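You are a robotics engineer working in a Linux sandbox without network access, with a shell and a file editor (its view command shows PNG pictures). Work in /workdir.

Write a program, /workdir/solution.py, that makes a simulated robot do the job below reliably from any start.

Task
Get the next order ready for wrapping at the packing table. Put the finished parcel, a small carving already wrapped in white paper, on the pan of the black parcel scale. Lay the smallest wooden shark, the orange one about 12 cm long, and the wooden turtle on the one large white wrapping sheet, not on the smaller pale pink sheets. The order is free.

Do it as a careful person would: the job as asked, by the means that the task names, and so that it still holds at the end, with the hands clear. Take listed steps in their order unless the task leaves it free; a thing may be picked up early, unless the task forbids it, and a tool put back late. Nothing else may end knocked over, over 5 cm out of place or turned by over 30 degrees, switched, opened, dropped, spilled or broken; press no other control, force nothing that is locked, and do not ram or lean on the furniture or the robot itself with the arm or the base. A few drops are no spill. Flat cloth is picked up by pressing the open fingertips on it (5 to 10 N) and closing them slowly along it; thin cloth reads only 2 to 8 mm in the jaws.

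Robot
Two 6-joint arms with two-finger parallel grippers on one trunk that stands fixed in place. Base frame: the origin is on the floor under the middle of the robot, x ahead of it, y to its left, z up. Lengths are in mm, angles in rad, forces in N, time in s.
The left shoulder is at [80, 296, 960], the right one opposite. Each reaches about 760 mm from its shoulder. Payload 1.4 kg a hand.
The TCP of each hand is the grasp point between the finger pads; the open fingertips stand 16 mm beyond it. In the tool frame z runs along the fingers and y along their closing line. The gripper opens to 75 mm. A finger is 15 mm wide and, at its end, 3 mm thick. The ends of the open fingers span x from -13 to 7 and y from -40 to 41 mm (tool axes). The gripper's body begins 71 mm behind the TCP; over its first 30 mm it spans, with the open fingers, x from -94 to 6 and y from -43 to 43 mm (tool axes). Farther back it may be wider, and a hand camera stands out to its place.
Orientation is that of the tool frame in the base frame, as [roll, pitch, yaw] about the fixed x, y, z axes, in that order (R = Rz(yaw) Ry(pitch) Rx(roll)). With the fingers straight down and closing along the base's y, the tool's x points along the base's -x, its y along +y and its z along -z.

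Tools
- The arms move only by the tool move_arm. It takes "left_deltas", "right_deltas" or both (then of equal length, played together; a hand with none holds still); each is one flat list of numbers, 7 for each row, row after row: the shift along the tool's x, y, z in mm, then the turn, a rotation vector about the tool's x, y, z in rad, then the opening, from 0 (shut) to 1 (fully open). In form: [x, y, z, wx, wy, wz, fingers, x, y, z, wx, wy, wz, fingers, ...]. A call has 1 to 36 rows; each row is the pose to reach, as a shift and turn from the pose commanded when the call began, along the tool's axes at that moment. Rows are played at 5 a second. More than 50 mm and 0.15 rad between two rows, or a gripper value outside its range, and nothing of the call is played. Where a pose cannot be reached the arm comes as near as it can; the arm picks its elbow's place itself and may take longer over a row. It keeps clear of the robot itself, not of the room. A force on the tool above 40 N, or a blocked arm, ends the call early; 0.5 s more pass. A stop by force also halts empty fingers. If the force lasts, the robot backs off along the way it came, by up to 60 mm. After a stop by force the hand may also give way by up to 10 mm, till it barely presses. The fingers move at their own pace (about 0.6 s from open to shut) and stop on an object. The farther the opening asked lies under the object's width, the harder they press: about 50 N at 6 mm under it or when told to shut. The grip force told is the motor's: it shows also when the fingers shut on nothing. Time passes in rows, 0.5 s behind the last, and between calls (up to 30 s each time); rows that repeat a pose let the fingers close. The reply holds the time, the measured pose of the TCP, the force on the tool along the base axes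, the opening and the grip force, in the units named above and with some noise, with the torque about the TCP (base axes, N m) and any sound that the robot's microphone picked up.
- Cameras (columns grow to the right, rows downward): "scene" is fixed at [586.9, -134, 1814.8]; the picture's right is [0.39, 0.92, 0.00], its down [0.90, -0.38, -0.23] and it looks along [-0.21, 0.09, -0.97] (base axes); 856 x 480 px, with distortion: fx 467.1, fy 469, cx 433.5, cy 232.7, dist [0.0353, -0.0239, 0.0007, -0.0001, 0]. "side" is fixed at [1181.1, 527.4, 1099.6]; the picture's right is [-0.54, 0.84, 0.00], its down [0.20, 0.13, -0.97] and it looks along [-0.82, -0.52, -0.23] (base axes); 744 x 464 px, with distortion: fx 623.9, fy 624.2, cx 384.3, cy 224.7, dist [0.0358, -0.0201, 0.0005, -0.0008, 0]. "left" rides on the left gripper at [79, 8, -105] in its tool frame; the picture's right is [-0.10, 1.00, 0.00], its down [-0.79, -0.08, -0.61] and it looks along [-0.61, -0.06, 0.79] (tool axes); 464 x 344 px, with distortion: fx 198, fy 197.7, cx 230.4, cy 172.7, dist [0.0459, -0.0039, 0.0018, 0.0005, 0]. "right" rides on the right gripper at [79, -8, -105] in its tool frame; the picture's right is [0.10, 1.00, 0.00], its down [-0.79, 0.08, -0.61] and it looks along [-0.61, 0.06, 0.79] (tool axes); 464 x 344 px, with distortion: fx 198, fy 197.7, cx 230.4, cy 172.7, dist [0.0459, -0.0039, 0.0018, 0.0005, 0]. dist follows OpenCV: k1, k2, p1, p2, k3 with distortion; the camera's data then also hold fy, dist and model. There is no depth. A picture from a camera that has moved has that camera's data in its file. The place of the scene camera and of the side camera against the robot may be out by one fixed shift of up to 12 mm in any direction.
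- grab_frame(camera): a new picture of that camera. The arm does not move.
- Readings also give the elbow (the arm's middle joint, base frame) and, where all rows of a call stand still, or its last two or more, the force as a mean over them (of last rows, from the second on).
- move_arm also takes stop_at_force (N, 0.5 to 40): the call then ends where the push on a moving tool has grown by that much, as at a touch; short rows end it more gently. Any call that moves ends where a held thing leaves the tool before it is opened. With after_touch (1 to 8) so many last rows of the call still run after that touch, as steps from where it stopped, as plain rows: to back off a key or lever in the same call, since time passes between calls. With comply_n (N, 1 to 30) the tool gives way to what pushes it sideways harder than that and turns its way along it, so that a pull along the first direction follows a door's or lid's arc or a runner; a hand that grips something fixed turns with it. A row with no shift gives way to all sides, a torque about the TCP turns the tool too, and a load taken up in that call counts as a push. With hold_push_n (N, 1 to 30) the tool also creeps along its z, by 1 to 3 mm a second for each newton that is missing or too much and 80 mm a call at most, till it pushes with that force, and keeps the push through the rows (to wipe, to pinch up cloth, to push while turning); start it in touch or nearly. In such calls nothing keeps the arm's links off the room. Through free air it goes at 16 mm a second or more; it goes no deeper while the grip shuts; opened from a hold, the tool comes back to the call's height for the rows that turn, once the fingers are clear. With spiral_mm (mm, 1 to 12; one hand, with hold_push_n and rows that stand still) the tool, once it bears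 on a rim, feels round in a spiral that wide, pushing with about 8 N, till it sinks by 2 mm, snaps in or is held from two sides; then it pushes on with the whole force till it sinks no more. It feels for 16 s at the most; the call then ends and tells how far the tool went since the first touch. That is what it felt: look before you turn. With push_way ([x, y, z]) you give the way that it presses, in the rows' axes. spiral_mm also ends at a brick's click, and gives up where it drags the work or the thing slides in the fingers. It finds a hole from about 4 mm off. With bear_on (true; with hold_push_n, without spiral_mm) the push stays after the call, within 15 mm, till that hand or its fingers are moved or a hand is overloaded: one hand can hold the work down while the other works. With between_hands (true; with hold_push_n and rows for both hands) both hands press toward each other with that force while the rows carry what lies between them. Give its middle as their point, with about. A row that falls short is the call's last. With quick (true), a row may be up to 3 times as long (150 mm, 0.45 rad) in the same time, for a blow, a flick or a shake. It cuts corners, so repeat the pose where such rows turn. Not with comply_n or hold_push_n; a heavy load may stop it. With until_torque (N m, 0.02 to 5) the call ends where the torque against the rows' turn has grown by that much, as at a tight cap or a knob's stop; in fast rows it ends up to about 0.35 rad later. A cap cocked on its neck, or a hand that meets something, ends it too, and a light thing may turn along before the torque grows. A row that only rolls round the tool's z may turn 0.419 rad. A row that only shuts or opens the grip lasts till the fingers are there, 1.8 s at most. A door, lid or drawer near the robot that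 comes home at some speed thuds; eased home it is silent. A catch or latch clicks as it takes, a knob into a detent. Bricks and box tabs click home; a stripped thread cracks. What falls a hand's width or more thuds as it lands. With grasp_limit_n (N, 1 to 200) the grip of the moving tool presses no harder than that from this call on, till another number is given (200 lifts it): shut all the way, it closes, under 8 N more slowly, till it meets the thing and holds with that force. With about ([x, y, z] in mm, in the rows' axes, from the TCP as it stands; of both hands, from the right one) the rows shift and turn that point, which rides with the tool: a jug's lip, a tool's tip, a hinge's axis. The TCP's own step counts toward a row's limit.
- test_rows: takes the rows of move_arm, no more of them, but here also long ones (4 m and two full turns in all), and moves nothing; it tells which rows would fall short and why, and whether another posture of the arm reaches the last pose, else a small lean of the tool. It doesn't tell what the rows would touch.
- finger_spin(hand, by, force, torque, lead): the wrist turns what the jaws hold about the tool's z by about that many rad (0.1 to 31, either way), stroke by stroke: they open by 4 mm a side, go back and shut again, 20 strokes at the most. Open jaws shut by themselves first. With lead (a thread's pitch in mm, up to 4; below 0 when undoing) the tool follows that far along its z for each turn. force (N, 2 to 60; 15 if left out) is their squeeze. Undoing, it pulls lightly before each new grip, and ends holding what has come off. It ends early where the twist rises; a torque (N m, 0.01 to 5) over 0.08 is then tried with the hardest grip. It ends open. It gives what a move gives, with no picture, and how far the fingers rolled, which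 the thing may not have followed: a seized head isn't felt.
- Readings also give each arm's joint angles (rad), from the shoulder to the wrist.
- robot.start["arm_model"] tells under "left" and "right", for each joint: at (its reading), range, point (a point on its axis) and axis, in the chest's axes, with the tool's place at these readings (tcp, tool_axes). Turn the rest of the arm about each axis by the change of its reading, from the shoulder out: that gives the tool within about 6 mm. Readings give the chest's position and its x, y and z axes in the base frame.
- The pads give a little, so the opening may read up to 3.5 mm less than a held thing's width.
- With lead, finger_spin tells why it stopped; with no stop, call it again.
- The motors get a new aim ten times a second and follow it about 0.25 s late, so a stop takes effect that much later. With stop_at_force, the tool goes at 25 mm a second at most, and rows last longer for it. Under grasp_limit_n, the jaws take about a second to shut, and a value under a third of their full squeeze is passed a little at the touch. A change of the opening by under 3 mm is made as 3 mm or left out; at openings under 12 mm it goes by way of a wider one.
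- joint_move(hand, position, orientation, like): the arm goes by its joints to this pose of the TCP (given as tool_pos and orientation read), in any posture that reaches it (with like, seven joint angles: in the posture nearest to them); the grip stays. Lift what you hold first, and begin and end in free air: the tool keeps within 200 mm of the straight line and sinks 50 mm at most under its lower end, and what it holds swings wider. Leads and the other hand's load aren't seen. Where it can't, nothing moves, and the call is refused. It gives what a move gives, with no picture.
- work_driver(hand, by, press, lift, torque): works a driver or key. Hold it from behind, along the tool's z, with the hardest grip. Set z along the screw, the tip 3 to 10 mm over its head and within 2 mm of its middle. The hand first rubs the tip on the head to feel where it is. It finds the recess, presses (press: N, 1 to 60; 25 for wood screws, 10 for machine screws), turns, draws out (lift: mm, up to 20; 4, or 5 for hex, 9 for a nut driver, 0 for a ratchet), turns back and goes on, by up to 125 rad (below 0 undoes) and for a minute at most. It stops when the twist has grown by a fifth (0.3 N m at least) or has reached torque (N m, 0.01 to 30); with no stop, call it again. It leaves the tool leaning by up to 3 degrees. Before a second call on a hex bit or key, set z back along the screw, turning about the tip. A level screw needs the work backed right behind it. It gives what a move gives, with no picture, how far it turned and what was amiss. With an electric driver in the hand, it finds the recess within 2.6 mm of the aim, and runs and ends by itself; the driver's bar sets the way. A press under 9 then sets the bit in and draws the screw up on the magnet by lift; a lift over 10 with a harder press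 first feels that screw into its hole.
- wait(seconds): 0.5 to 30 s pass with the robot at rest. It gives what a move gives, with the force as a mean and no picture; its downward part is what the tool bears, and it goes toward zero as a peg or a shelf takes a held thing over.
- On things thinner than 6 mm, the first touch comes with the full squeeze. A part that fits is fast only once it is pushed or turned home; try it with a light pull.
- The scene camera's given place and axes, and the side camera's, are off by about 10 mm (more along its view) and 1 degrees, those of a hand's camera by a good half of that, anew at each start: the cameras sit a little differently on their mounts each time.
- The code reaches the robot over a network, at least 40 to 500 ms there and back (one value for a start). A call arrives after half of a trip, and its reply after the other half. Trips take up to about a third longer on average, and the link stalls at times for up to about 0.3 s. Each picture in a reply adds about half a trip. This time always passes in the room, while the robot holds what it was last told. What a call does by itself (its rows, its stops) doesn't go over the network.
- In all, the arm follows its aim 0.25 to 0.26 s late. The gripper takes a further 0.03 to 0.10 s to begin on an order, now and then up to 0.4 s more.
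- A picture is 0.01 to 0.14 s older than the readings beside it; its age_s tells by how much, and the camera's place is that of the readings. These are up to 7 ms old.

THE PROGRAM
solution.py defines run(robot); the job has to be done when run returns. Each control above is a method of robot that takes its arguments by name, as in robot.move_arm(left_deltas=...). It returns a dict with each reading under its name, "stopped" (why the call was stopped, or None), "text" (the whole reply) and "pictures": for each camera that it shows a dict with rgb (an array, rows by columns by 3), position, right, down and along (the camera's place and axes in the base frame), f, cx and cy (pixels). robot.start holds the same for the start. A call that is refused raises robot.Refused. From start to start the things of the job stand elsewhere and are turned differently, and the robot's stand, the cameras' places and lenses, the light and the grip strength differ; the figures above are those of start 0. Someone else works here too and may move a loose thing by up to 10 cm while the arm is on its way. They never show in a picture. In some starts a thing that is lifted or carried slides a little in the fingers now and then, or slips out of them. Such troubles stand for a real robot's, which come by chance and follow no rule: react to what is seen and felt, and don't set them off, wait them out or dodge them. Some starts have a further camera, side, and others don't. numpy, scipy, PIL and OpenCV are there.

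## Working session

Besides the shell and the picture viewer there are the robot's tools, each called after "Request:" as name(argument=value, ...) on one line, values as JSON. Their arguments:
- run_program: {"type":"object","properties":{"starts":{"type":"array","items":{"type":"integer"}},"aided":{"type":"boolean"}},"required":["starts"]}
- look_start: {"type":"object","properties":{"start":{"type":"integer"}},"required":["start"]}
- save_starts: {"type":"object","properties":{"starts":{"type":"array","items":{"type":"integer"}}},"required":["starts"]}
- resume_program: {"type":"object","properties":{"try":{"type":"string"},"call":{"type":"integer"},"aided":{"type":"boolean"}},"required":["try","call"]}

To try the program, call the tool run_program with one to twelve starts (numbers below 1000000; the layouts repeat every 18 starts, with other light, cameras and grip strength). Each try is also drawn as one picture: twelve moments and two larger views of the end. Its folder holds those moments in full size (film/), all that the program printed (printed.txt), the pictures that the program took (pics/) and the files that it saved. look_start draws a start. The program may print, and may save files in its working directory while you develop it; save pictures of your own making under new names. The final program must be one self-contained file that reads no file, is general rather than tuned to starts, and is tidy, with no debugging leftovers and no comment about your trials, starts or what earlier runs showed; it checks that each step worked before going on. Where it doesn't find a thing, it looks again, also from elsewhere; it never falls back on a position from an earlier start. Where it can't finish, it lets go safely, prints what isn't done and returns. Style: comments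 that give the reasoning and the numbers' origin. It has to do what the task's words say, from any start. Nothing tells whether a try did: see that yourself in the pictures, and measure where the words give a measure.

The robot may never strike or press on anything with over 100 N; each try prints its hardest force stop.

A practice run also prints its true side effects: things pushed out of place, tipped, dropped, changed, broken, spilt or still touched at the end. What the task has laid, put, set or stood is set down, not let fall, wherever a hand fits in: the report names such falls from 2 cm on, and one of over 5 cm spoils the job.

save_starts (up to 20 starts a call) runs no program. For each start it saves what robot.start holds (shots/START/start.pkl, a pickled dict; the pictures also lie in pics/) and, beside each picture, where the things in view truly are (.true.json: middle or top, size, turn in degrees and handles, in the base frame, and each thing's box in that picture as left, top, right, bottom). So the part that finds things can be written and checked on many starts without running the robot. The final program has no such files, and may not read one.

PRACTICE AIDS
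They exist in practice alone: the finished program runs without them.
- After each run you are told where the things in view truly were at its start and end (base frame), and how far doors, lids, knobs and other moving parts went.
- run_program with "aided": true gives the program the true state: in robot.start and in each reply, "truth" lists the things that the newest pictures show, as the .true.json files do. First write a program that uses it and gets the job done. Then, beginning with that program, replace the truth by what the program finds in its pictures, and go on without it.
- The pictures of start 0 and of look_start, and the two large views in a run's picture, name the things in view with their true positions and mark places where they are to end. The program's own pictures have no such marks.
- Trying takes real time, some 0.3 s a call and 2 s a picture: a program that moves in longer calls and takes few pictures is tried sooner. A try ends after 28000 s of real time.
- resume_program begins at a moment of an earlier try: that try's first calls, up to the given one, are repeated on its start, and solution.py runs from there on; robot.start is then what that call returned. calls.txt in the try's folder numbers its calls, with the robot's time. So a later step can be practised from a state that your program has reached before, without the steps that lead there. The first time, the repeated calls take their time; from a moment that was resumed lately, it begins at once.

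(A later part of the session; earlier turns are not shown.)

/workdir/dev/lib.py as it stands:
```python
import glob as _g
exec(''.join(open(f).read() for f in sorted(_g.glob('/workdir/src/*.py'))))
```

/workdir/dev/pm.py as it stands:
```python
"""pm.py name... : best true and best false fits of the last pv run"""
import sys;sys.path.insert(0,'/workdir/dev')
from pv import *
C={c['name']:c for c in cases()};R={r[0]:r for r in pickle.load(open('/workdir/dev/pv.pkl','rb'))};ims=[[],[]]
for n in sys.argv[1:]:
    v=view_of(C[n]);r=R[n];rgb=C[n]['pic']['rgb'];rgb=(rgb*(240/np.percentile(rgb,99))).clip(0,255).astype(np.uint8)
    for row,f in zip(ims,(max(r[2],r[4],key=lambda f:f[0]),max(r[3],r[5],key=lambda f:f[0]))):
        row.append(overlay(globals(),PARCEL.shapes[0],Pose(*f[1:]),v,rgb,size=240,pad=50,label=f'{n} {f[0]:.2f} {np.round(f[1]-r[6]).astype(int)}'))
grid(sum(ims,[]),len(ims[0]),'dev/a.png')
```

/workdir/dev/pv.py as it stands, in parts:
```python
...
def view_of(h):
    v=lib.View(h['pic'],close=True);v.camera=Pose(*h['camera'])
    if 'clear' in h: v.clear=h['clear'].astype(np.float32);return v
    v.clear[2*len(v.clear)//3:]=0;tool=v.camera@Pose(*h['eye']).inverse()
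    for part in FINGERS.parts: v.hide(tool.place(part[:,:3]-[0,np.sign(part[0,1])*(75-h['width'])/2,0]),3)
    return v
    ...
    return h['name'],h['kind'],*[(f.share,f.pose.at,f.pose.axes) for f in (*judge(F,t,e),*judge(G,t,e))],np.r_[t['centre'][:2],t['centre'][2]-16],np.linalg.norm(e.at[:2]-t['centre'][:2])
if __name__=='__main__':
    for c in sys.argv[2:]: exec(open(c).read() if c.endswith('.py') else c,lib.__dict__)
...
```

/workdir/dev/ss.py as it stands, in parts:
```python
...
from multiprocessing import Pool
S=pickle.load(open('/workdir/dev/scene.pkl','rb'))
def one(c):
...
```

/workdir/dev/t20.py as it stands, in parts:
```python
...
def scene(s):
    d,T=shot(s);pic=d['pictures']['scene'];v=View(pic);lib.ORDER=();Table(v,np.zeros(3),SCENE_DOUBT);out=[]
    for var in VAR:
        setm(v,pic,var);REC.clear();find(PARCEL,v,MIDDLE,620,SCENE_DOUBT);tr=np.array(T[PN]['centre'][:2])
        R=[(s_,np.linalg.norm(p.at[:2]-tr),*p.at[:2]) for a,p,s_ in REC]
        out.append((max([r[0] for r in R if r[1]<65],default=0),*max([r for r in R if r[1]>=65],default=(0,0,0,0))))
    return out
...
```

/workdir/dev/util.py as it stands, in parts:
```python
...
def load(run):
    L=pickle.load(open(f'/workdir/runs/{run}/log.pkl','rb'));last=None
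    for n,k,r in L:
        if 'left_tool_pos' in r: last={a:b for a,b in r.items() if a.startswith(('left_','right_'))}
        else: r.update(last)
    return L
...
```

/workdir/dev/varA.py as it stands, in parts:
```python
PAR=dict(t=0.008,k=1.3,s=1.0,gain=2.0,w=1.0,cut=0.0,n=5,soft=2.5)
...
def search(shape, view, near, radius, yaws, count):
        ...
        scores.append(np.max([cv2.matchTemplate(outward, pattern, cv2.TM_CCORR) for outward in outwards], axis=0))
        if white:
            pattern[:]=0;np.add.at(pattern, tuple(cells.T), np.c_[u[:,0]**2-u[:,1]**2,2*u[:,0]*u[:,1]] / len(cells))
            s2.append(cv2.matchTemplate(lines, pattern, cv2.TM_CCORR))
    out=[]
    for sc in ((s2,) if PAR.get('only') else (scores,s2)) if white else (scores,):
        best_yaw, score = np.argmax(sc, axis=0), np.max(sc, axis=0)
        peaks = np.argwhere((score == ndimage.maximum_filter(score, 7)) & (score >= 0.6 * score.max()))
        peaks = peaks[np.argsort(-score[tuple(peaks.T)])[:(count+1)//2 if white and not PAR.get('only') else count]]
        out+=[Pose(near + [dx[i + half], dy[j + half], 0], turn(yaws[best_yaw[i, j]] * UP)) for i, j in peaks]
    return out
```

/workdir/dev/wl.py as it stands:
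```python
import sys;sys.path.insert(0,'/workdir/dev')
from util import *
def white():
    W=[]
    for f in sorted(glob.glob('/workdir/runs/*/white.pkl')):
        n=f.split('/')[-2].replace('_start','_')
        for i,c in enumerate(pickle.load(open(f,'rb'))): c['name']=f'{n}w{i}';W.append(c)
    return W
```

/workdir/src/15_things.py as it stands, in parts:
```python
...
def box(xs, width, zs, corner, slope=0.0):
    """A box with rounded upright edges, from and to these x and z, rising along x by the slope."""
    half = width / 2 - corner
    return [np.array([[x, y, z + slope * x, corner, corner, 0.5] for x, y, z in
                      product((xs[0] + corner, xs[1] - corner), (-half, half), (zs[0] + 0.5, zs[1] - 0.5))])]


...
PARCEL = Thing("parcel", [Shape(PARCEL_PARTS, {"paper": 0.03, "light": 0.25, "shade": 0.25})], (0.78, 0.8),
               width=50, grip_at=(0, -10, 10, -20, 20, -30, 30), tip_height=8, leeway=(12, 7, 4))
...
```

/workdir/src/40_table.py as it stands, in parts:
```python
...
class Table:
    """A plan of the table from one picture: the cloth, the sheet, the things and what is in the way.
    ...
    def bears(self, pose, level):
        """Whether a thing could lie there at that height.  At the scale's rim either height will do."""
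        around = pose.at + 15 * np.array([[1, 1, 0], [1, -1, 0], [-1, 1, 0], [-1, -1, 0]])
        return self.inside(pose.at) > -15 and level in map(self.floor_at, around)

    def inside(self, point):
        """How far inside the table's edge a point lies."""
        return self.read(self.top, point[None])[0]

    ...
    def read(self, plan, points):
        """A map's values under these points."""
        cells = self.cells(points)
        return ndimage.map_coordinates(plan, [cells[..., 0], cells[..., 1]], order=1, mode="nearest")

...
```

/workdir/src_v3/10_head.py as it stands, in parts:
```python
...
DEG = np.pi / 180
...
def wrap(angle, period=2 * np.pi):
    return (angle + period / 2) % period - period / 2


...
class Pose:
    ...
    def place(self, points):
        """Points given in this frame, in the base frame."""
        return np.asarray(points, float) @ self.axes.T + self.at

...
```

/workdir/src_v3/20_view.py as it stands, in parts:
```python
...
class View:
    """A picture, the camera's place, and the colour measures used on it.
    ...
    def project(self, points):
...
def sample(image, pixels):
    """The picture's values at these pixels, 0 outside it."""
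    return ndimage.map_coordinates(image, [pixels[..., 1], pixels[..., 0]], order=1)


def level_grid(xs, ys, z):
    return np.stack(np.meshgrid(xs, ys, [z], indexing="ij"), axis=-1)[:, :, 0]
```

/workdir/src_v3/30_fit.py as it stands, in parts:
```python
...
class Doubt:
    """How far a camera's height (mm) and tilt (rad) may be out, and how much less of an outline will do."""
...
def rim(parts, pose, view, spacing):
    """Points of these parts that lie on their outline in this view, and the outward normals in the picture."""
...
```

```bash
cd /workdir && export OMP_NUM_THREADS=1 OPENBLAS_NUM_THREADS=1; cat >> dev/varA.py <<'E'
def outline(shape, pose, view, spacing=3.0):
    points, normals = rim(shape.parts, pose, view, spacing)
    if shape.windows:
        inner, inward = rim(shape.windows, pose, view, spacing)
        points, normals = np.r_[points, inner], np.r_[normals, inward if 'paper' in shape.cues else -inward]
    return points, normals
PARCEL.shapes[0].cues={'paper':.03};PAR.update(only=1,cut=.4,gain=5,s=1.2,t=.006,k=1.25)
PARCEL.shapes[0].windows=box((-58,58),47,(26,27),3)
E
python - <<'E'
s=open('/workdir/dev/varA.py').read()
s=s.replace("    out=[]\n","    out=[]\n    if white and PAR.get('mix'): s2=np.maximum(s2,scores) if PAR['mix']==1 else np.add(s2,scores)\n")
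s=s.replace("else count]]","else count*(PAR.get('more',1) if white else 1)]]")
open('/workdir/dev/varA.py','w').write(s)
E
for v in "pass" "PAR.update(mix=1,more=2)" "PAR.update(mix=2)" "PAR.update(more=2)"; do echo $v; python dev/pv.py aim,track dev/varA.py "$v"; done
```

```text
pass
aimP 130 narrow true [0.67 0.75 0.79 0.86 0.9 ] false [0.   0.58 0.68] lost 0 err [5.2 3.3 6.4] low 11_24#89 12_29#76 10_8#137 10_8#146
       wide true [0.66 0.75 0.8  0.86 0.91] false [0.   0.64 0.69 0.74] missed 0 lost 0 07_7#118 12_21#179 12_27#92 07_7#120
aimW 115 narrow true [0.   0.72 0.76 0.83 0.87] false [0.   0.46 0.72] lost 2 err [5.6 5.7 8.2] low 13_47w13 13_0w5 13_0w3 13_42w3
       wide true [0.46 0.73 0.75 0.83 0.88] false [0.   0.61 0.68 0.72] missed 0 lost 1 13_26w4 12_25#100 13_47#65 13_26w6
trackP 105 narrow true [0.32 0.6  0.69 0.79 0.84] false [0. 0. 0.] lost 0 err [5.8 4.1 6.9] low 07_0#155 09_17#21 09_17#93 08_0#85
trackW 29 narrow true [0.28 0.54 0.72 0.79 0.83] false [0. 0. 0.] lost 0 err [5.  6.2 6.7] low 13_56#76 13_56#126 12_25#106 13_38#57
39s
PAR.update(mix=1,more=2)
aimP 130 narrow true [0.67 0.75 0.79 0.86 0.9 ] false [0.   0.62 0.69] lost 0 err [5.1 3.3 6.4] low 11_24#89 12_29#76 10_8#137 10_8#146
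       wide true [0.67 0.76 0.8  0.86 0.9 ] false [0.   0.66 0.69 0.74] missed 0 lost 0 07_7#118 13_26#16 12_21#179 11_8#16
aimW 115 narrow true [0.   0.72 0.76 0.83 0.87] false [0.   0.51 0.72] lost 2 err [5.9 5.7 7.9] low 13_47w13 13_0w5 13_0w3 13_42w3
       wide true [0.49 0.73 0.75 0.83 0.88] false [0.   0.63 0.68 0.72] missed 0 lost 1 13_26w4 12_25#100 13_47#65 13_26w6
trackP 105 narrow true [0.32 0.6  0.69 0.79 0.84] false [0.   0.   0.17] lost 0 err [5.8 4.1 6.9] low 07_0#155 09_17#21 09_17#93 08_0#85
trackW 29 narrow true [0.28 0.54 0.72 0.79 0.83] false [0. 0. 0.] lost 0 err [5.  6.2 6.7] low 13_56#76 13_56#126 12_25#106 13_38#57
46s
PAR.update(mix=2)
aimP 130 narrow true [0.67 0.74 0.79 0.86 0.9 ] false [0.   0.47 0.69] lost 0 err [5.3 3.2 6.4] low 11_24#89 12_29#76 10_8#137 10_8#14
       wide true [0.65 0.74 0.78 0.86 0.9 ] false [0.   0.63 0.68 0.7 ] missed 0 lost 0 12_21#79 12_21#181 10_8#128 13_26#16
aimW 115 narrow true [0.   0.68 0.73 0.8  0.85] false [0.   0.56 0.72] lost 1 err [6.2 5.9 8.3] low 13_47w13 13_0w5 13_0w3 13_33w9
       wide true [0.39 0.71 0.74 0.82 0.87] false [0.46 0.58 0.66 0.7 ] missed 0 lost 2 13_47#65 13_26w3 13_26w4 11_23#109
trackP 105 narrow true [0.32 0.53 0.71 0.79 0.84] false [0. 0. 0.] lost 0 err [5.8 4.1 6.6] low 07_0#155 09_17#21 07_0#136 09_17#93
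trackW 29 narrow true [0.28 0.54 0.72 0.78 0.83] false [0. 0. 0.] lost 0 err [4.8 6.2 6.8] low 13_56#76 13_56#126 12_25#106 13_38#57
44s
PAR.update(more=2)
aimP 130 narrow true [0.67 0.75 0.79 0.86 0.9 ] false [0.   0.58 0.68] lost 0 err [5.2 3.3 6.4] low 11_24#89 12_29#76 10_8#137 10_8#146
       wide true [0.66 0.75 0.8  0.86 0.91] false [0.   0.64 0.69 0.74] missed 0 lost 1 07_7#118 12_21#179 12_29#76 12_27#92
aimW 115 narrow true [0.   0.72 0.76 0.83 0.87] false [0.   0.46 0.72] lost 2 err [5.6 5.7 8.2] low 13_47w13 13_0w5 13_0w3 13_42w3
       wide true [0.46 0.73 0.75 0.83 0.88] false [0.   0.62 0.68 0.72] missed 0 lost 1 13_26w4 12_25#100 13_47#65 13_26w6
trackP 105 narrow true [0.32 0.6  0.69 0.79 0.84] false [0. 0. 0.] lost 0 err [5.8 4.1 6.9] low 07_0#155 09_17#21 09_17#93 08_0#85
trackW 29 narrow true [0.28 0.54 0.72 0.79 0.83] false [0. 0. 0.] lost 0 err [5.  6.2 6.7] low 13_56#76 13_56#126 12_25#106 13_38#57
39s
```

```bash
cd /workdir && export OMP_NUM_THREADS=1 OPENBLAS_NUM_THREADS=1; sed -i 's/^from pv import \*/from pv import *\nexec(open("dev\/varA.py").read(),lib.__dict__) if "sharp" not in open("src\/20_view.py").read() else 0\noutline=lib.outline/' dev/pm.py; python dev/pm.py '13_56#76' '13_56#126' '09_17#21' '08_0#85' '07_7#118' '12_21#179' '12_29#76' '11_24#89'
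```

```text
(no output)
```

View /workdir/dev/a.png

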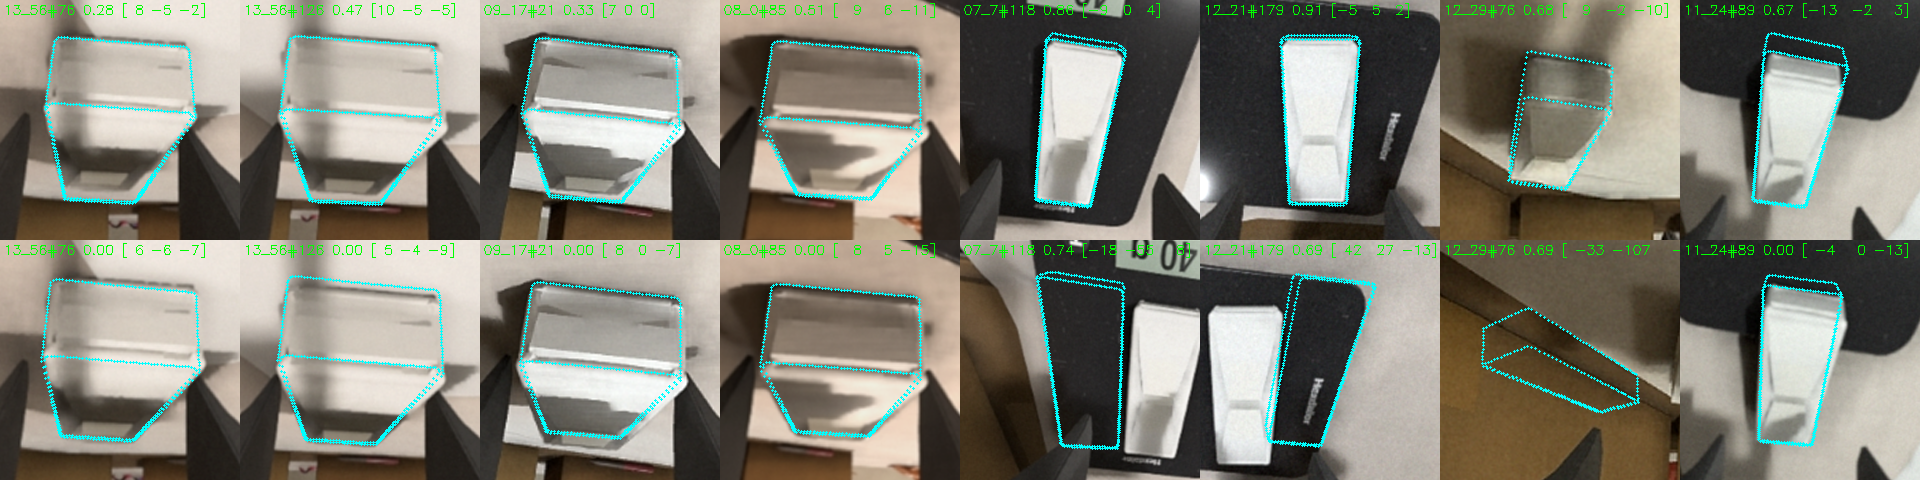

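```bash
cd /workdir && export OMP_NUM_THREADS=1 OPENBLAS_NUM_THREADS=1; cat > dev/ps.py <<'E'
"""ps.py [code] : parcel candidates with features in scene pictures and lookouts"""
import sys,time;sys.path.insert(0,'/workdir/dev')
from wl import *
import lib
from lib import *
from multiprocessing import Pool
import pv
def cases():
    C=[dict(name=c['name'].replace('_start','_'),pic=c['pic'],truth=c['truth']['parcel'],kind='scene') for c in pickle.load(open('/workdir/dev/scene.pkl','rb')) if 'parcel' in c['truth']]
    keep=[];seen=set()
    for c in C:
        k=(c['name'].split('#')[0],tuple(np.round(np.array(c['truth']['centre'])/8)))
        if k not in seen: seen.add(k);keep.append(c)
    return keep+[dict(c) for c in white() if c['kind']=='lookout']
REC=[];f0=lib.find
def rec(th,v,near,r,d,*a):
    o=f0(th,v,near,r,Doubt(d.height,d.tilt,1),*a);REC.extend((th,f,near[2]) for f in o);return [f for f in o if f.share>th.least_share[v.close]-d.lenience]
def one(c):
    REC.clear();v=lib.View(c['pic']) if c['kind']=='scene' else pv.view_of(c);t=lib.Table(v,lib.SCENE_DOUBT if c['kind']=='scene' else lib.HAND_DOUBT);T=c['truth'];out=[]
    st=np.linspace(-1,1,15)
    for th,f,z in REC:
        if th is not PARCEL or f.share<.35 or not t.bears(f.pose,z): continue
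        p=f.pose;top=v.project(p.place(level_grid(50*st,18*st,30)))
        pts,nr=lib.rim(PARCEL.shapes[0].parts,p,v,3);px=v.project(p.place(pts));ring=sample(v.light,px+2.5*nr)
        ar=sample(v.light,v.project(p.at+level_grid(110*st,110*st,0)));L=np.median(sample(v.light,top))
        d=np.linalg.norm(p.at[:2]-T['centre'][:2]);a=abs(wrap(p.yaw-np.radians(T['yaw']),np.pi))/DEG
        out.append((d,a,f.share,L,L-np.median(ring),L-np.percentile(ring,75),L-max(np.percentile(ar,75),-.35),np.median(sample(v.paper,top)),t.inside(p.at),*p.at,p.yaw))
    return c['name'],c['kind'],np.array(out).reshape(-1,13),T['centre']
if __name__=='__main__':
    for c in sys.argv[1:]: exec(open(c).read() if c.endswith('.py') else c,lib.__dict__)
    f0=lib.find;lib.find=rec;lib.ORDER=(PARCEL,);C=cases();t0=time.time()
    with Pool(2) as p: R=p.map(one,C,chunksize=4)
    pickle.dump(R,open('/workdir/dev/ps.pkl','wb'));print(len(R),'%.0fs'%(time.time()-t0))
E
cat > dev/pa.py <<'E'
import pickle,numpy as np,sys
np.set_printoptions(precision=2,suppress=True,linewidth=200)
R=pickle.load(open('/workdir/dev/ps.pkl','rb'))
rule=eval('lambda sh,L,ring,r75,area,paper,ins:'+sys.argv[1])
for kind in ('scene','lookout'):
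    T=[];F=[]
    for n,k,a,c in R:
        if k!=kind: continue
        s=np.array([rule(*x[2:9]) for x in a]);tr=(a[:,0]<50)&(a[:,1]<12);fa=a[:,0]>65
        T.append((s[tr].max(),n,a[tr][s[tr].argmax()][2:12]) if tr.any() else (0,n,np.array(c)))
        if fa.any(): F.append((s[fa].max(),n,a[fa][s[fa].argmax()][2:12]))
    print(kind,len(T),'true',np.percentile([t[0] for t in T],[2,5,10,25,50]))
    for t in sorted(T,key=lambda t:t[0])[:int(sys.argv[2])]: print('  T %.2f'%t[0],*t[1:])
    for t in sorted(F,key=lambda t:-t[0])[:int(sys.argv[3])]: print('  F %.2f'%t[0],*t[1:])
E
python dev/ps.py dev/varA.py "PAR.update(mix=1,more=2)"; python dev/pa.py "sh" 12 10
```

```text
211 228s
scene 175 true [0.77 0.81 0.82 0.88 0.92]
  T 0.72 011_23#137 [   0.72    0.11    1.8     1.78    0.25   -0.03   98.6   455.95 -256.87  773.27]
  T 0.72 007_7#126 [   0.72    0.07    1.76    1.11    0.42   -0.11   37.11  372.24 -362.84  769.47]
  T 0.75 010_15#126 [   0.75   -0.01    1.87    1.77    0.26   -0.01  100.59  384.25 -301.76  772.19]
  T 0.76 013_30#168 [  0.76   0.01   0.01   0.    -0.    -0.   230.37 522.37 -60.41 751.65]
  T 0.77 s20 [   0.77   -0.      0.37    0.34    0.13   -0.04   68.28  614.06 -327.72  748.8 ]
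  T 0.80 009_10#173 [   0.8     0.04    1.76    1.67    0.29    0.01  104.31  399.55 -333.39  770.11]
  T 0.80 012_20#104 [   0.8    -0.01    0.37    0.33    0.1    -0.03   96.57  659.67 -296.45  749.65]
  T 0.80 008_4#42 [   0.8     0.01    1.86    1.8     0.24   -0.07  107.15  390.35 -285.79  767.06]
  T 0.80 012_20#202 [   0.8    -1.66   -1.48   -1.74   -1.31   -0.13   45.67  389.34 -343.35  762.73]
  T 0.81 012_22#32 [   0.81    0.09    1.58    0.62    0.19   -0.01  111.83  482.54 -320.68  772.5 ]
  T 0.81 012_20#4 [   0.81   -0.01    0.38    0.35    0.13   -0.04   67.74  614.06 -328.26  748.66]
  T 0.81 s50 [   0.81    0.05    0.3     0.26    0.13   -0.    175.47  620.61 -221.97  748.68]
  F 0.95 013_26#5 [   0.95   -1.25    0.06   -0.28   -0.9    -0.07   27.78  322.78 -249.4   762.91]
  F 0.91 013_26#41 [  0.91  -1.04   0.36  -0.87  -1.06  -0.57 -11.91 307.09 297.6  756.65]
  F 0.91 013_26#86 [  0.91  -1.04   0.38  -0.89  -1.08  -0.57 -11.48 307.52 297.72 756.48]
  F 0.90 013_26#129 [  0.9   -0.52   1.03  -0.26  -0.66  -0.14  -8.52 304.48 159.69 752.19]
  F 0.90 009_17#5 [   0.9    -1.33   -0.38   -0.58   -0.98   -0.06   27.38  346.38 -253.13  762.54]
  F 0.90 010_5#46 [   0.9    -1.34    0.25   -0.04   -0.99   -0.09   22.93  359.93 -209.83  763.21]
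  F 0.89 s26 [   0.89   -1.24    0.08   -0.3    -0.89   -0.07   27.74  322.74 -249.35  763.32]
  F 0.89 011_28#5 [   0.89   -1.39    0.15    0.08   -1.04    0.     26.    285.   -247.89  762.52]
  F 0.89 s54 [   0.89   -1.34   -0.03   -0.25   -0.99   -0.11   23.47  345.47 -255.16  761.87]
  F 0.88 010_12#5 [  0.88  -0.07   0.58   0.    -0.04  -0.02  30.13 319.13 388.7  751.17]
lookout 36 true [0.   0.   0.   0.65 0.73]
  T 0.00 013_0w1 [ 570. -140.  766.]
  T 0.00 013_26w1 [ 555. -172.  766.]
  T 0.00 013_42w1 [ 579. -167.  766.]
  T 0.00 013_47w1 [ 656. -162.  766.]
  T 0.00 013_56w1 [ 618. -172.  766.]
  T 0.58 013_56w14 [  0.58  -0.01   0.1    0.04  -0.02  -0.06 190.13 538.34 -69.76 754.27]
  T 0.62 013_38w5 [   0.62   -0.37    0.1    -0.26   -0.35   -0.06   81.61  504.1  -128.39  739.76]
  T 0.63 013_56w13 [  0.63  -0.01   0.12   0.07  -0.01  -0.06 136.61 543.69 -73.39 740.55]
  T 0.63 013_47w9 [   0.63   -0.16    0.06   -0.02   -0.14    0.06  253.46  604.12 -125.17  742.37]
  T 0.66 013_0w2 [   0.66   -0.      0.06    0.     -0.     -0.02  145.19  545.96 -147.67  740.52]
  T 0.67 013_26w8 [   0.67   -0.25    0.01   -0.12   -0.21    0.     96.27  553.62 -101.73  750.9 ]
  T 0.67 013_56w8 [   0.67   -0.11    0.05   -0.04   -0.09   -0.06  200.57  586.06 -106.85  744.9 ]
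  F 0.76 013_26w9 [   0.76   -1.79   -0.14   -1.36   -1.52   -0.08  104.24  495.42 -279.83  785.26]
  F 0.73 013_26w2 [   0.73   -1.76   -0.15   -1.33   -1.58   -0.06  137.5   465.5  -244.88  778.09]
  F 0.72 013_33w2 [   0.72   -1.75   -1.3    -1.4    -1.75   -0.05   -4.8   428.31 -236.41  752.57]
  F 0.72 013_26w15 [   0.72   -1.78   -0.13   -1.39   -1.52   -0.07  107.23  507.44 -276.77  769.88]
  F 0.70 013_38w1 [  0.7   -0.     0.12   0.07   0.01  -0.02  82.95 675.96 395.68 747.08]
  F 0.70 013_47w2 [   0.7    -1.74   -0.28   -1.39   -1.59    0.02   -1.78  452.71 -245.39  760.7 ]
  F 0.68 013_56w2 [   0.68   -1.68   -1.35   -1.42   -1.68   -0.11    2.26  420.28 -240.37  737.18]
  F 0.68 013_47w9 [   0.68   -1.78   -0.13   -1.42   -1.53   -0.01  108.25  479.96 -281.75  772.43]
  F 0.67 013_0w2 [   0.67   -1.61   -0.05   -1.34   -1.42   -0.16   -6.2   482.9  -283.59  752.6 ]
  F 0.66 013_56w1 [  0.66  -0.1    0.07  -0.04   0.01  -0.07 117.87 670.06 297.18 753.11]
```

```bash
cd /workdir && python dev/pa.py "sh-(area<-.4)-(paper<-.2)" 3 14;  python dev/pa.py "sh-(area<-.4)-(paper<-.2)-.2*(area<.05)*(ins<60)" 5 10
```

```text
scene 175 true [0.77 0.81 0.82 0.88 0.92]
  T 0.72 011_23#137 [   0.72    0.11    1.8     1.78    0.25   -0.03   98.6   455.95 -256.87  773.27]
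  T 0.72 007_7#126 [   0.72    0.07    1.76    1.11    0.42   -0.11   37.11  372.24 -362.84  769.47]
  T 0.75 010_15#126 [   0.75   -0.01    1.87    1.77    0.26   -0.01  100.59  384.25 -301.76  772.19]
  F 0.88 010_12#5 [  0.88  -0.07   0.58   0.    -0.04  -0.02  30.13 319.13 388.7  751.17]
  F 0.88 s19 [  0.88   0.01   0.12  -0.06  -0.02  -0.03  32.86 303.74 495.35 746.83]
  F 0.88 009_12#5 [  0.88  -0.07   0.59   0.    -0.04  -0.02  30.13 319.13 388.75 751.15]
  F 0.87 s12 [  0.87  -0.04   0.58   0.01  -0.05  -0.02  33.32 319.32 388.68 751.13]
  F 0.87 s43 [  0.87   0.02  -0.05  -0.06  -0.04  -0.08  48.12 358.12 472.51 748.5 ]
  F 0.87 010_12#46 [  0.87  -0.1    0.51   0.07  -0.1   -0.02  29.66 324.66 521.5  752.08]
  F 0.87 013_42#43 [  0.87  -0.02   0.21  -0.03  -0.02   0.01  30.71 361.71 515.19 749.26]
  F 0.87 012_32#5 [  0.87  -0.02   0.46  -0.05  -0.01  -0.04  28.59 332.57 479.6  748.07]
  F 0.87 s39 [  0.87   0.01  -0.04  -0.06  -0.04  -0.03  49.43 410.43 498.19 748.41]
  F 0.87 s32 [  0.87   0.01   0.32  -0.05   0.    -0.04  38.96 333.21 478.51 748.7 ]
  F 0.86 011_23#137 [  0.86  -0.02   0.03  -0.04  -0.04  -0.04  57.35 388.35 547.18 749.8 ]
  F 0.86 011_28#5 [  0.86  -0.03   0.28  -0.02  -0.01   0.01  31.37 311.37 531.07 748.57]
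  F 0.86 013_26#86 [  0.86   0.06   0.14  -0.01  -0.01  -0.06  40.42 365.42 514.06 748.59]
  F 0.86 011_28#34 [  0.86  -0.03   0.27  -0.02  -0.01   0.01  31.56 311.56 530.51 749.03]
lookout 36 true [-0.28 -0.28 -0.1   0.43  0.7 ]
  T -0.29 013_30w1 [   0.71   -0.6     0.26    0.02   -0.47    0.08   42.94  558.64 -167.16  746.56]
  T -0.28 013_33w5 [   0.72   -0.47   -0.03   -0.3    -0.44   -0.     83.39  521.35 -129.44  747.89]
  T -0.28 013_33w1 [   0.72   -0.57    0.15   -0.25   -0.53   -0.01   65.77  526.22 -147.32  755.72]
  F 0.70 013_38w1 [  0.7   -0.     0.12   0.07   0.01  -0.02  82.95 675.96 395.68 747.08]
  F 0.66 013_56w1 [  0.66  -0.1    0.07  -0.04   0.01  -0.07 117.87 670.06 297.18 753.11]
  F 0.59 013_30w9 [   0.59   -0.3    -0.05   -0.07   -0.07    0.09   58.42  774.93 -289.67  759.33]
  F 0.59 013_56w7 [  0.59  -0.1    0.07  -0.04   0.01  -0.07 106.92 678.41 313.3  747.47]
  F 0.57 013_26w9 [   0.57   -0.11    0.     -0.12   -0.11   -0.05   76.28  415.89 -133.6   758.09]
  F 0.57 013_26w8 [  0.57  -0.14   0.04  -0.09  -0.1    0.01 123.8  649.29 281.46 752.11]
  F 0.57 013_33w5 [  0.57  -0.05   0.01  -0.01  -0.01  -0.   113.77 618.93 252.38 741.65]
  F 0.56 013_47w1 [  0.56  -0.12   0.02  -0.13  -0.15   0.01  28.28 368.28  78.83 760.05]
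  F 0.56 013_0w1 [  0.56  -0.01   0.06  -0.01  -0.01  -0.02  79.41 689.62 267.95 739.17]
  F 0.55 013_26w14 [  0.55  -0.11   0.07  -0.07  -0.07   0.01 138.46 647.12 278.15 753.73]
  F 0.55 013_26w2 [  0.55  -0.08   0.02  -0.11  -0.1   -0.05  37.55 380.55 -95.41 781.79]
  F 0.55 013_38w6 [   0.55   -0.33   -0.05   -0.07   -0.08   -0.05   47.08  768.83 -273.91  754.  ]
  F 0.55 013_33w1 [  0.55  -0.04   0.01  -0.01  -0.01  -0.   129.12 601.45 236.75 753.53]
  F 0.55 013_26w15 [   0.55   -0.11    0.     -0.12   -0.11   -0.05   77.77  418.35 -118.19  729.88]
scene 175 true [0.77 0.81 0.82 0.88 0.92]
  T 0.72 011_23#137 [   0.72    0.11    1.8     1.78    0.25   -0.03   98.6   455.95 -256.87  773.27]
  T 0.72 007_7#126 [   0.72    0.07    1.76    1.11    0.42   -0.11   37.11  372.24 -362.84  769.47]
  T 0.75 010_15#126 [   0.75   -0.01    1.87    1.77    0.26   -0.01  100.59  384.25 -301.76  772.19]
  T 0.76 013_30#168 [  0.76   0.01   0.01   0.    -0.    -0.   230.37 522.37 -60.41 751.65]
  T 0.77 s20 [   0.77   -0.      0.37    0.34    0.13   -0.04   68.28  614.06 -327.72  748.8 ]
  F 0.85 007_9#42 [  0.85  -0.02   0.14  -0.05  -0.03  -0.06  69.8  384.55 523.26 749.35]
  F 0.85 s9 [  0.85  -0.02   0.02  -0.04  -0.03  -0.06  69.76 384.81 523.44 749.35]
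  F 0.84 009_17#116 [  0.84   0.01   0.28   0.08  -0.03  -0.03  74.77 381.77 503.32 750.5 ]
  F 0.83 007_9#4 [  0.83  -0.02   0.13  -0.05  -0.03  -0.06  69.63 384.18 523.27 749.38]
  F 0.82 s17 [  0.82   0.02   0.03  -0.02  -0.02  -0.03  82.02 383.02 504.71 749.15]
  F 0.80 007_7#44 [   0.8     0.02    1.79    1.54    0.29   -0.11   68.32  357.32 -297.71  771.15]
  F 0.80 s32 [  0.8   -0.03   0.3   -0.07  -0.05  -0.04  65.58 329.58 363.5  748.07]
  F 0.77 009_17#5 [  0.77  -0.02   0.47  -0.    -0.07  -0.03  67.19 377.19 403.91 749.46]
  F 0.75 009_14#5 [  0.75   0.04   0.12  -0.     0.01  -0.02 236.47 705.81 387.55 759.01]
  F 0.75 008_7#5 [  0.75   0.04   0.09  -0.01   0.    -0.12 233.38 747.15 354.62 752.8 ]
lookout 36 true [-0.43 -0.31 -0.14  0.43  0.68]
  T -0.49 013_30w1 [   0.71   -0.6     0.26    0.02   -0.47    0.08   42.94  558.64 -167.16  746.56]
  T -0.41 013_38w1 [   0.79   -0.59    0.3     0.07   -0.41   -0.07   22.49  512.5  -187.51  746.49]
  T -0.28 013_33w5 [   0.72   -0.47   -0.03   -0.3    -0.44   -0.     83.39  521.35 -129.44  747.89]
  T -0.28 013_33w1 [   0.72   -0.57    0.15   -0.25   -0.53   -0.01   65.77  526.22 -147.32  755.72]
  T 0.00 013_0w1 [ 570. -140.  766.]
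  F 0.70 013_38w1 [  0.7   -0.     0.12   0.07   0.01  -0.02  82.95 675.96 395.68 747.08]
  F 0.66 013_56w1 [  0.66  -0.1    0.07  -0.04   0.01  -0.07 117.87 670.06 297.18 753.11]
  F 0.59 013_56w7 [  0.59  -0.1    0.07  -0.04   0.01  -0.07 106.92 678.41 313.3  747.47]
  F 0.57 013_26w9 [   0.57   -0.11    0.     -0.12   -0.11   -0.05   76.28  415.89 -133.6   758.09]
  F 0.57 013_26w8 [  0.57  -0.14   0.04  -0.09  -0.1    0.01 123.8  649.29 281.46 752.11]
  F 0.57 013_33w5 [  0.57  -0.05   0.01  -0.01  -0.01  -0.   113.77 618.93 252.38 741.65]
  F 0.56 013_0w1 [  0.56  -0.01   0.06  -0.01  -0.01  -0.02  79.41 689.62 267.95 739.17]
  F 0.55 013_26w14 [  0.55  -0.11   0.07  -0.07  -0.07   0.01 138.46 647.12 278.15 753.73]
  F 0.55 013_33w1 [  0.55  -0.04   0.01  -0.01  -0.01  -0.   129.12 601.45 236.75 753.53]
  F 0.55 013_26w15 [   0.55   -0.11    0.     -0.12   -0.11   -0.05   77.77  418.35 -118.19  729.88]
```

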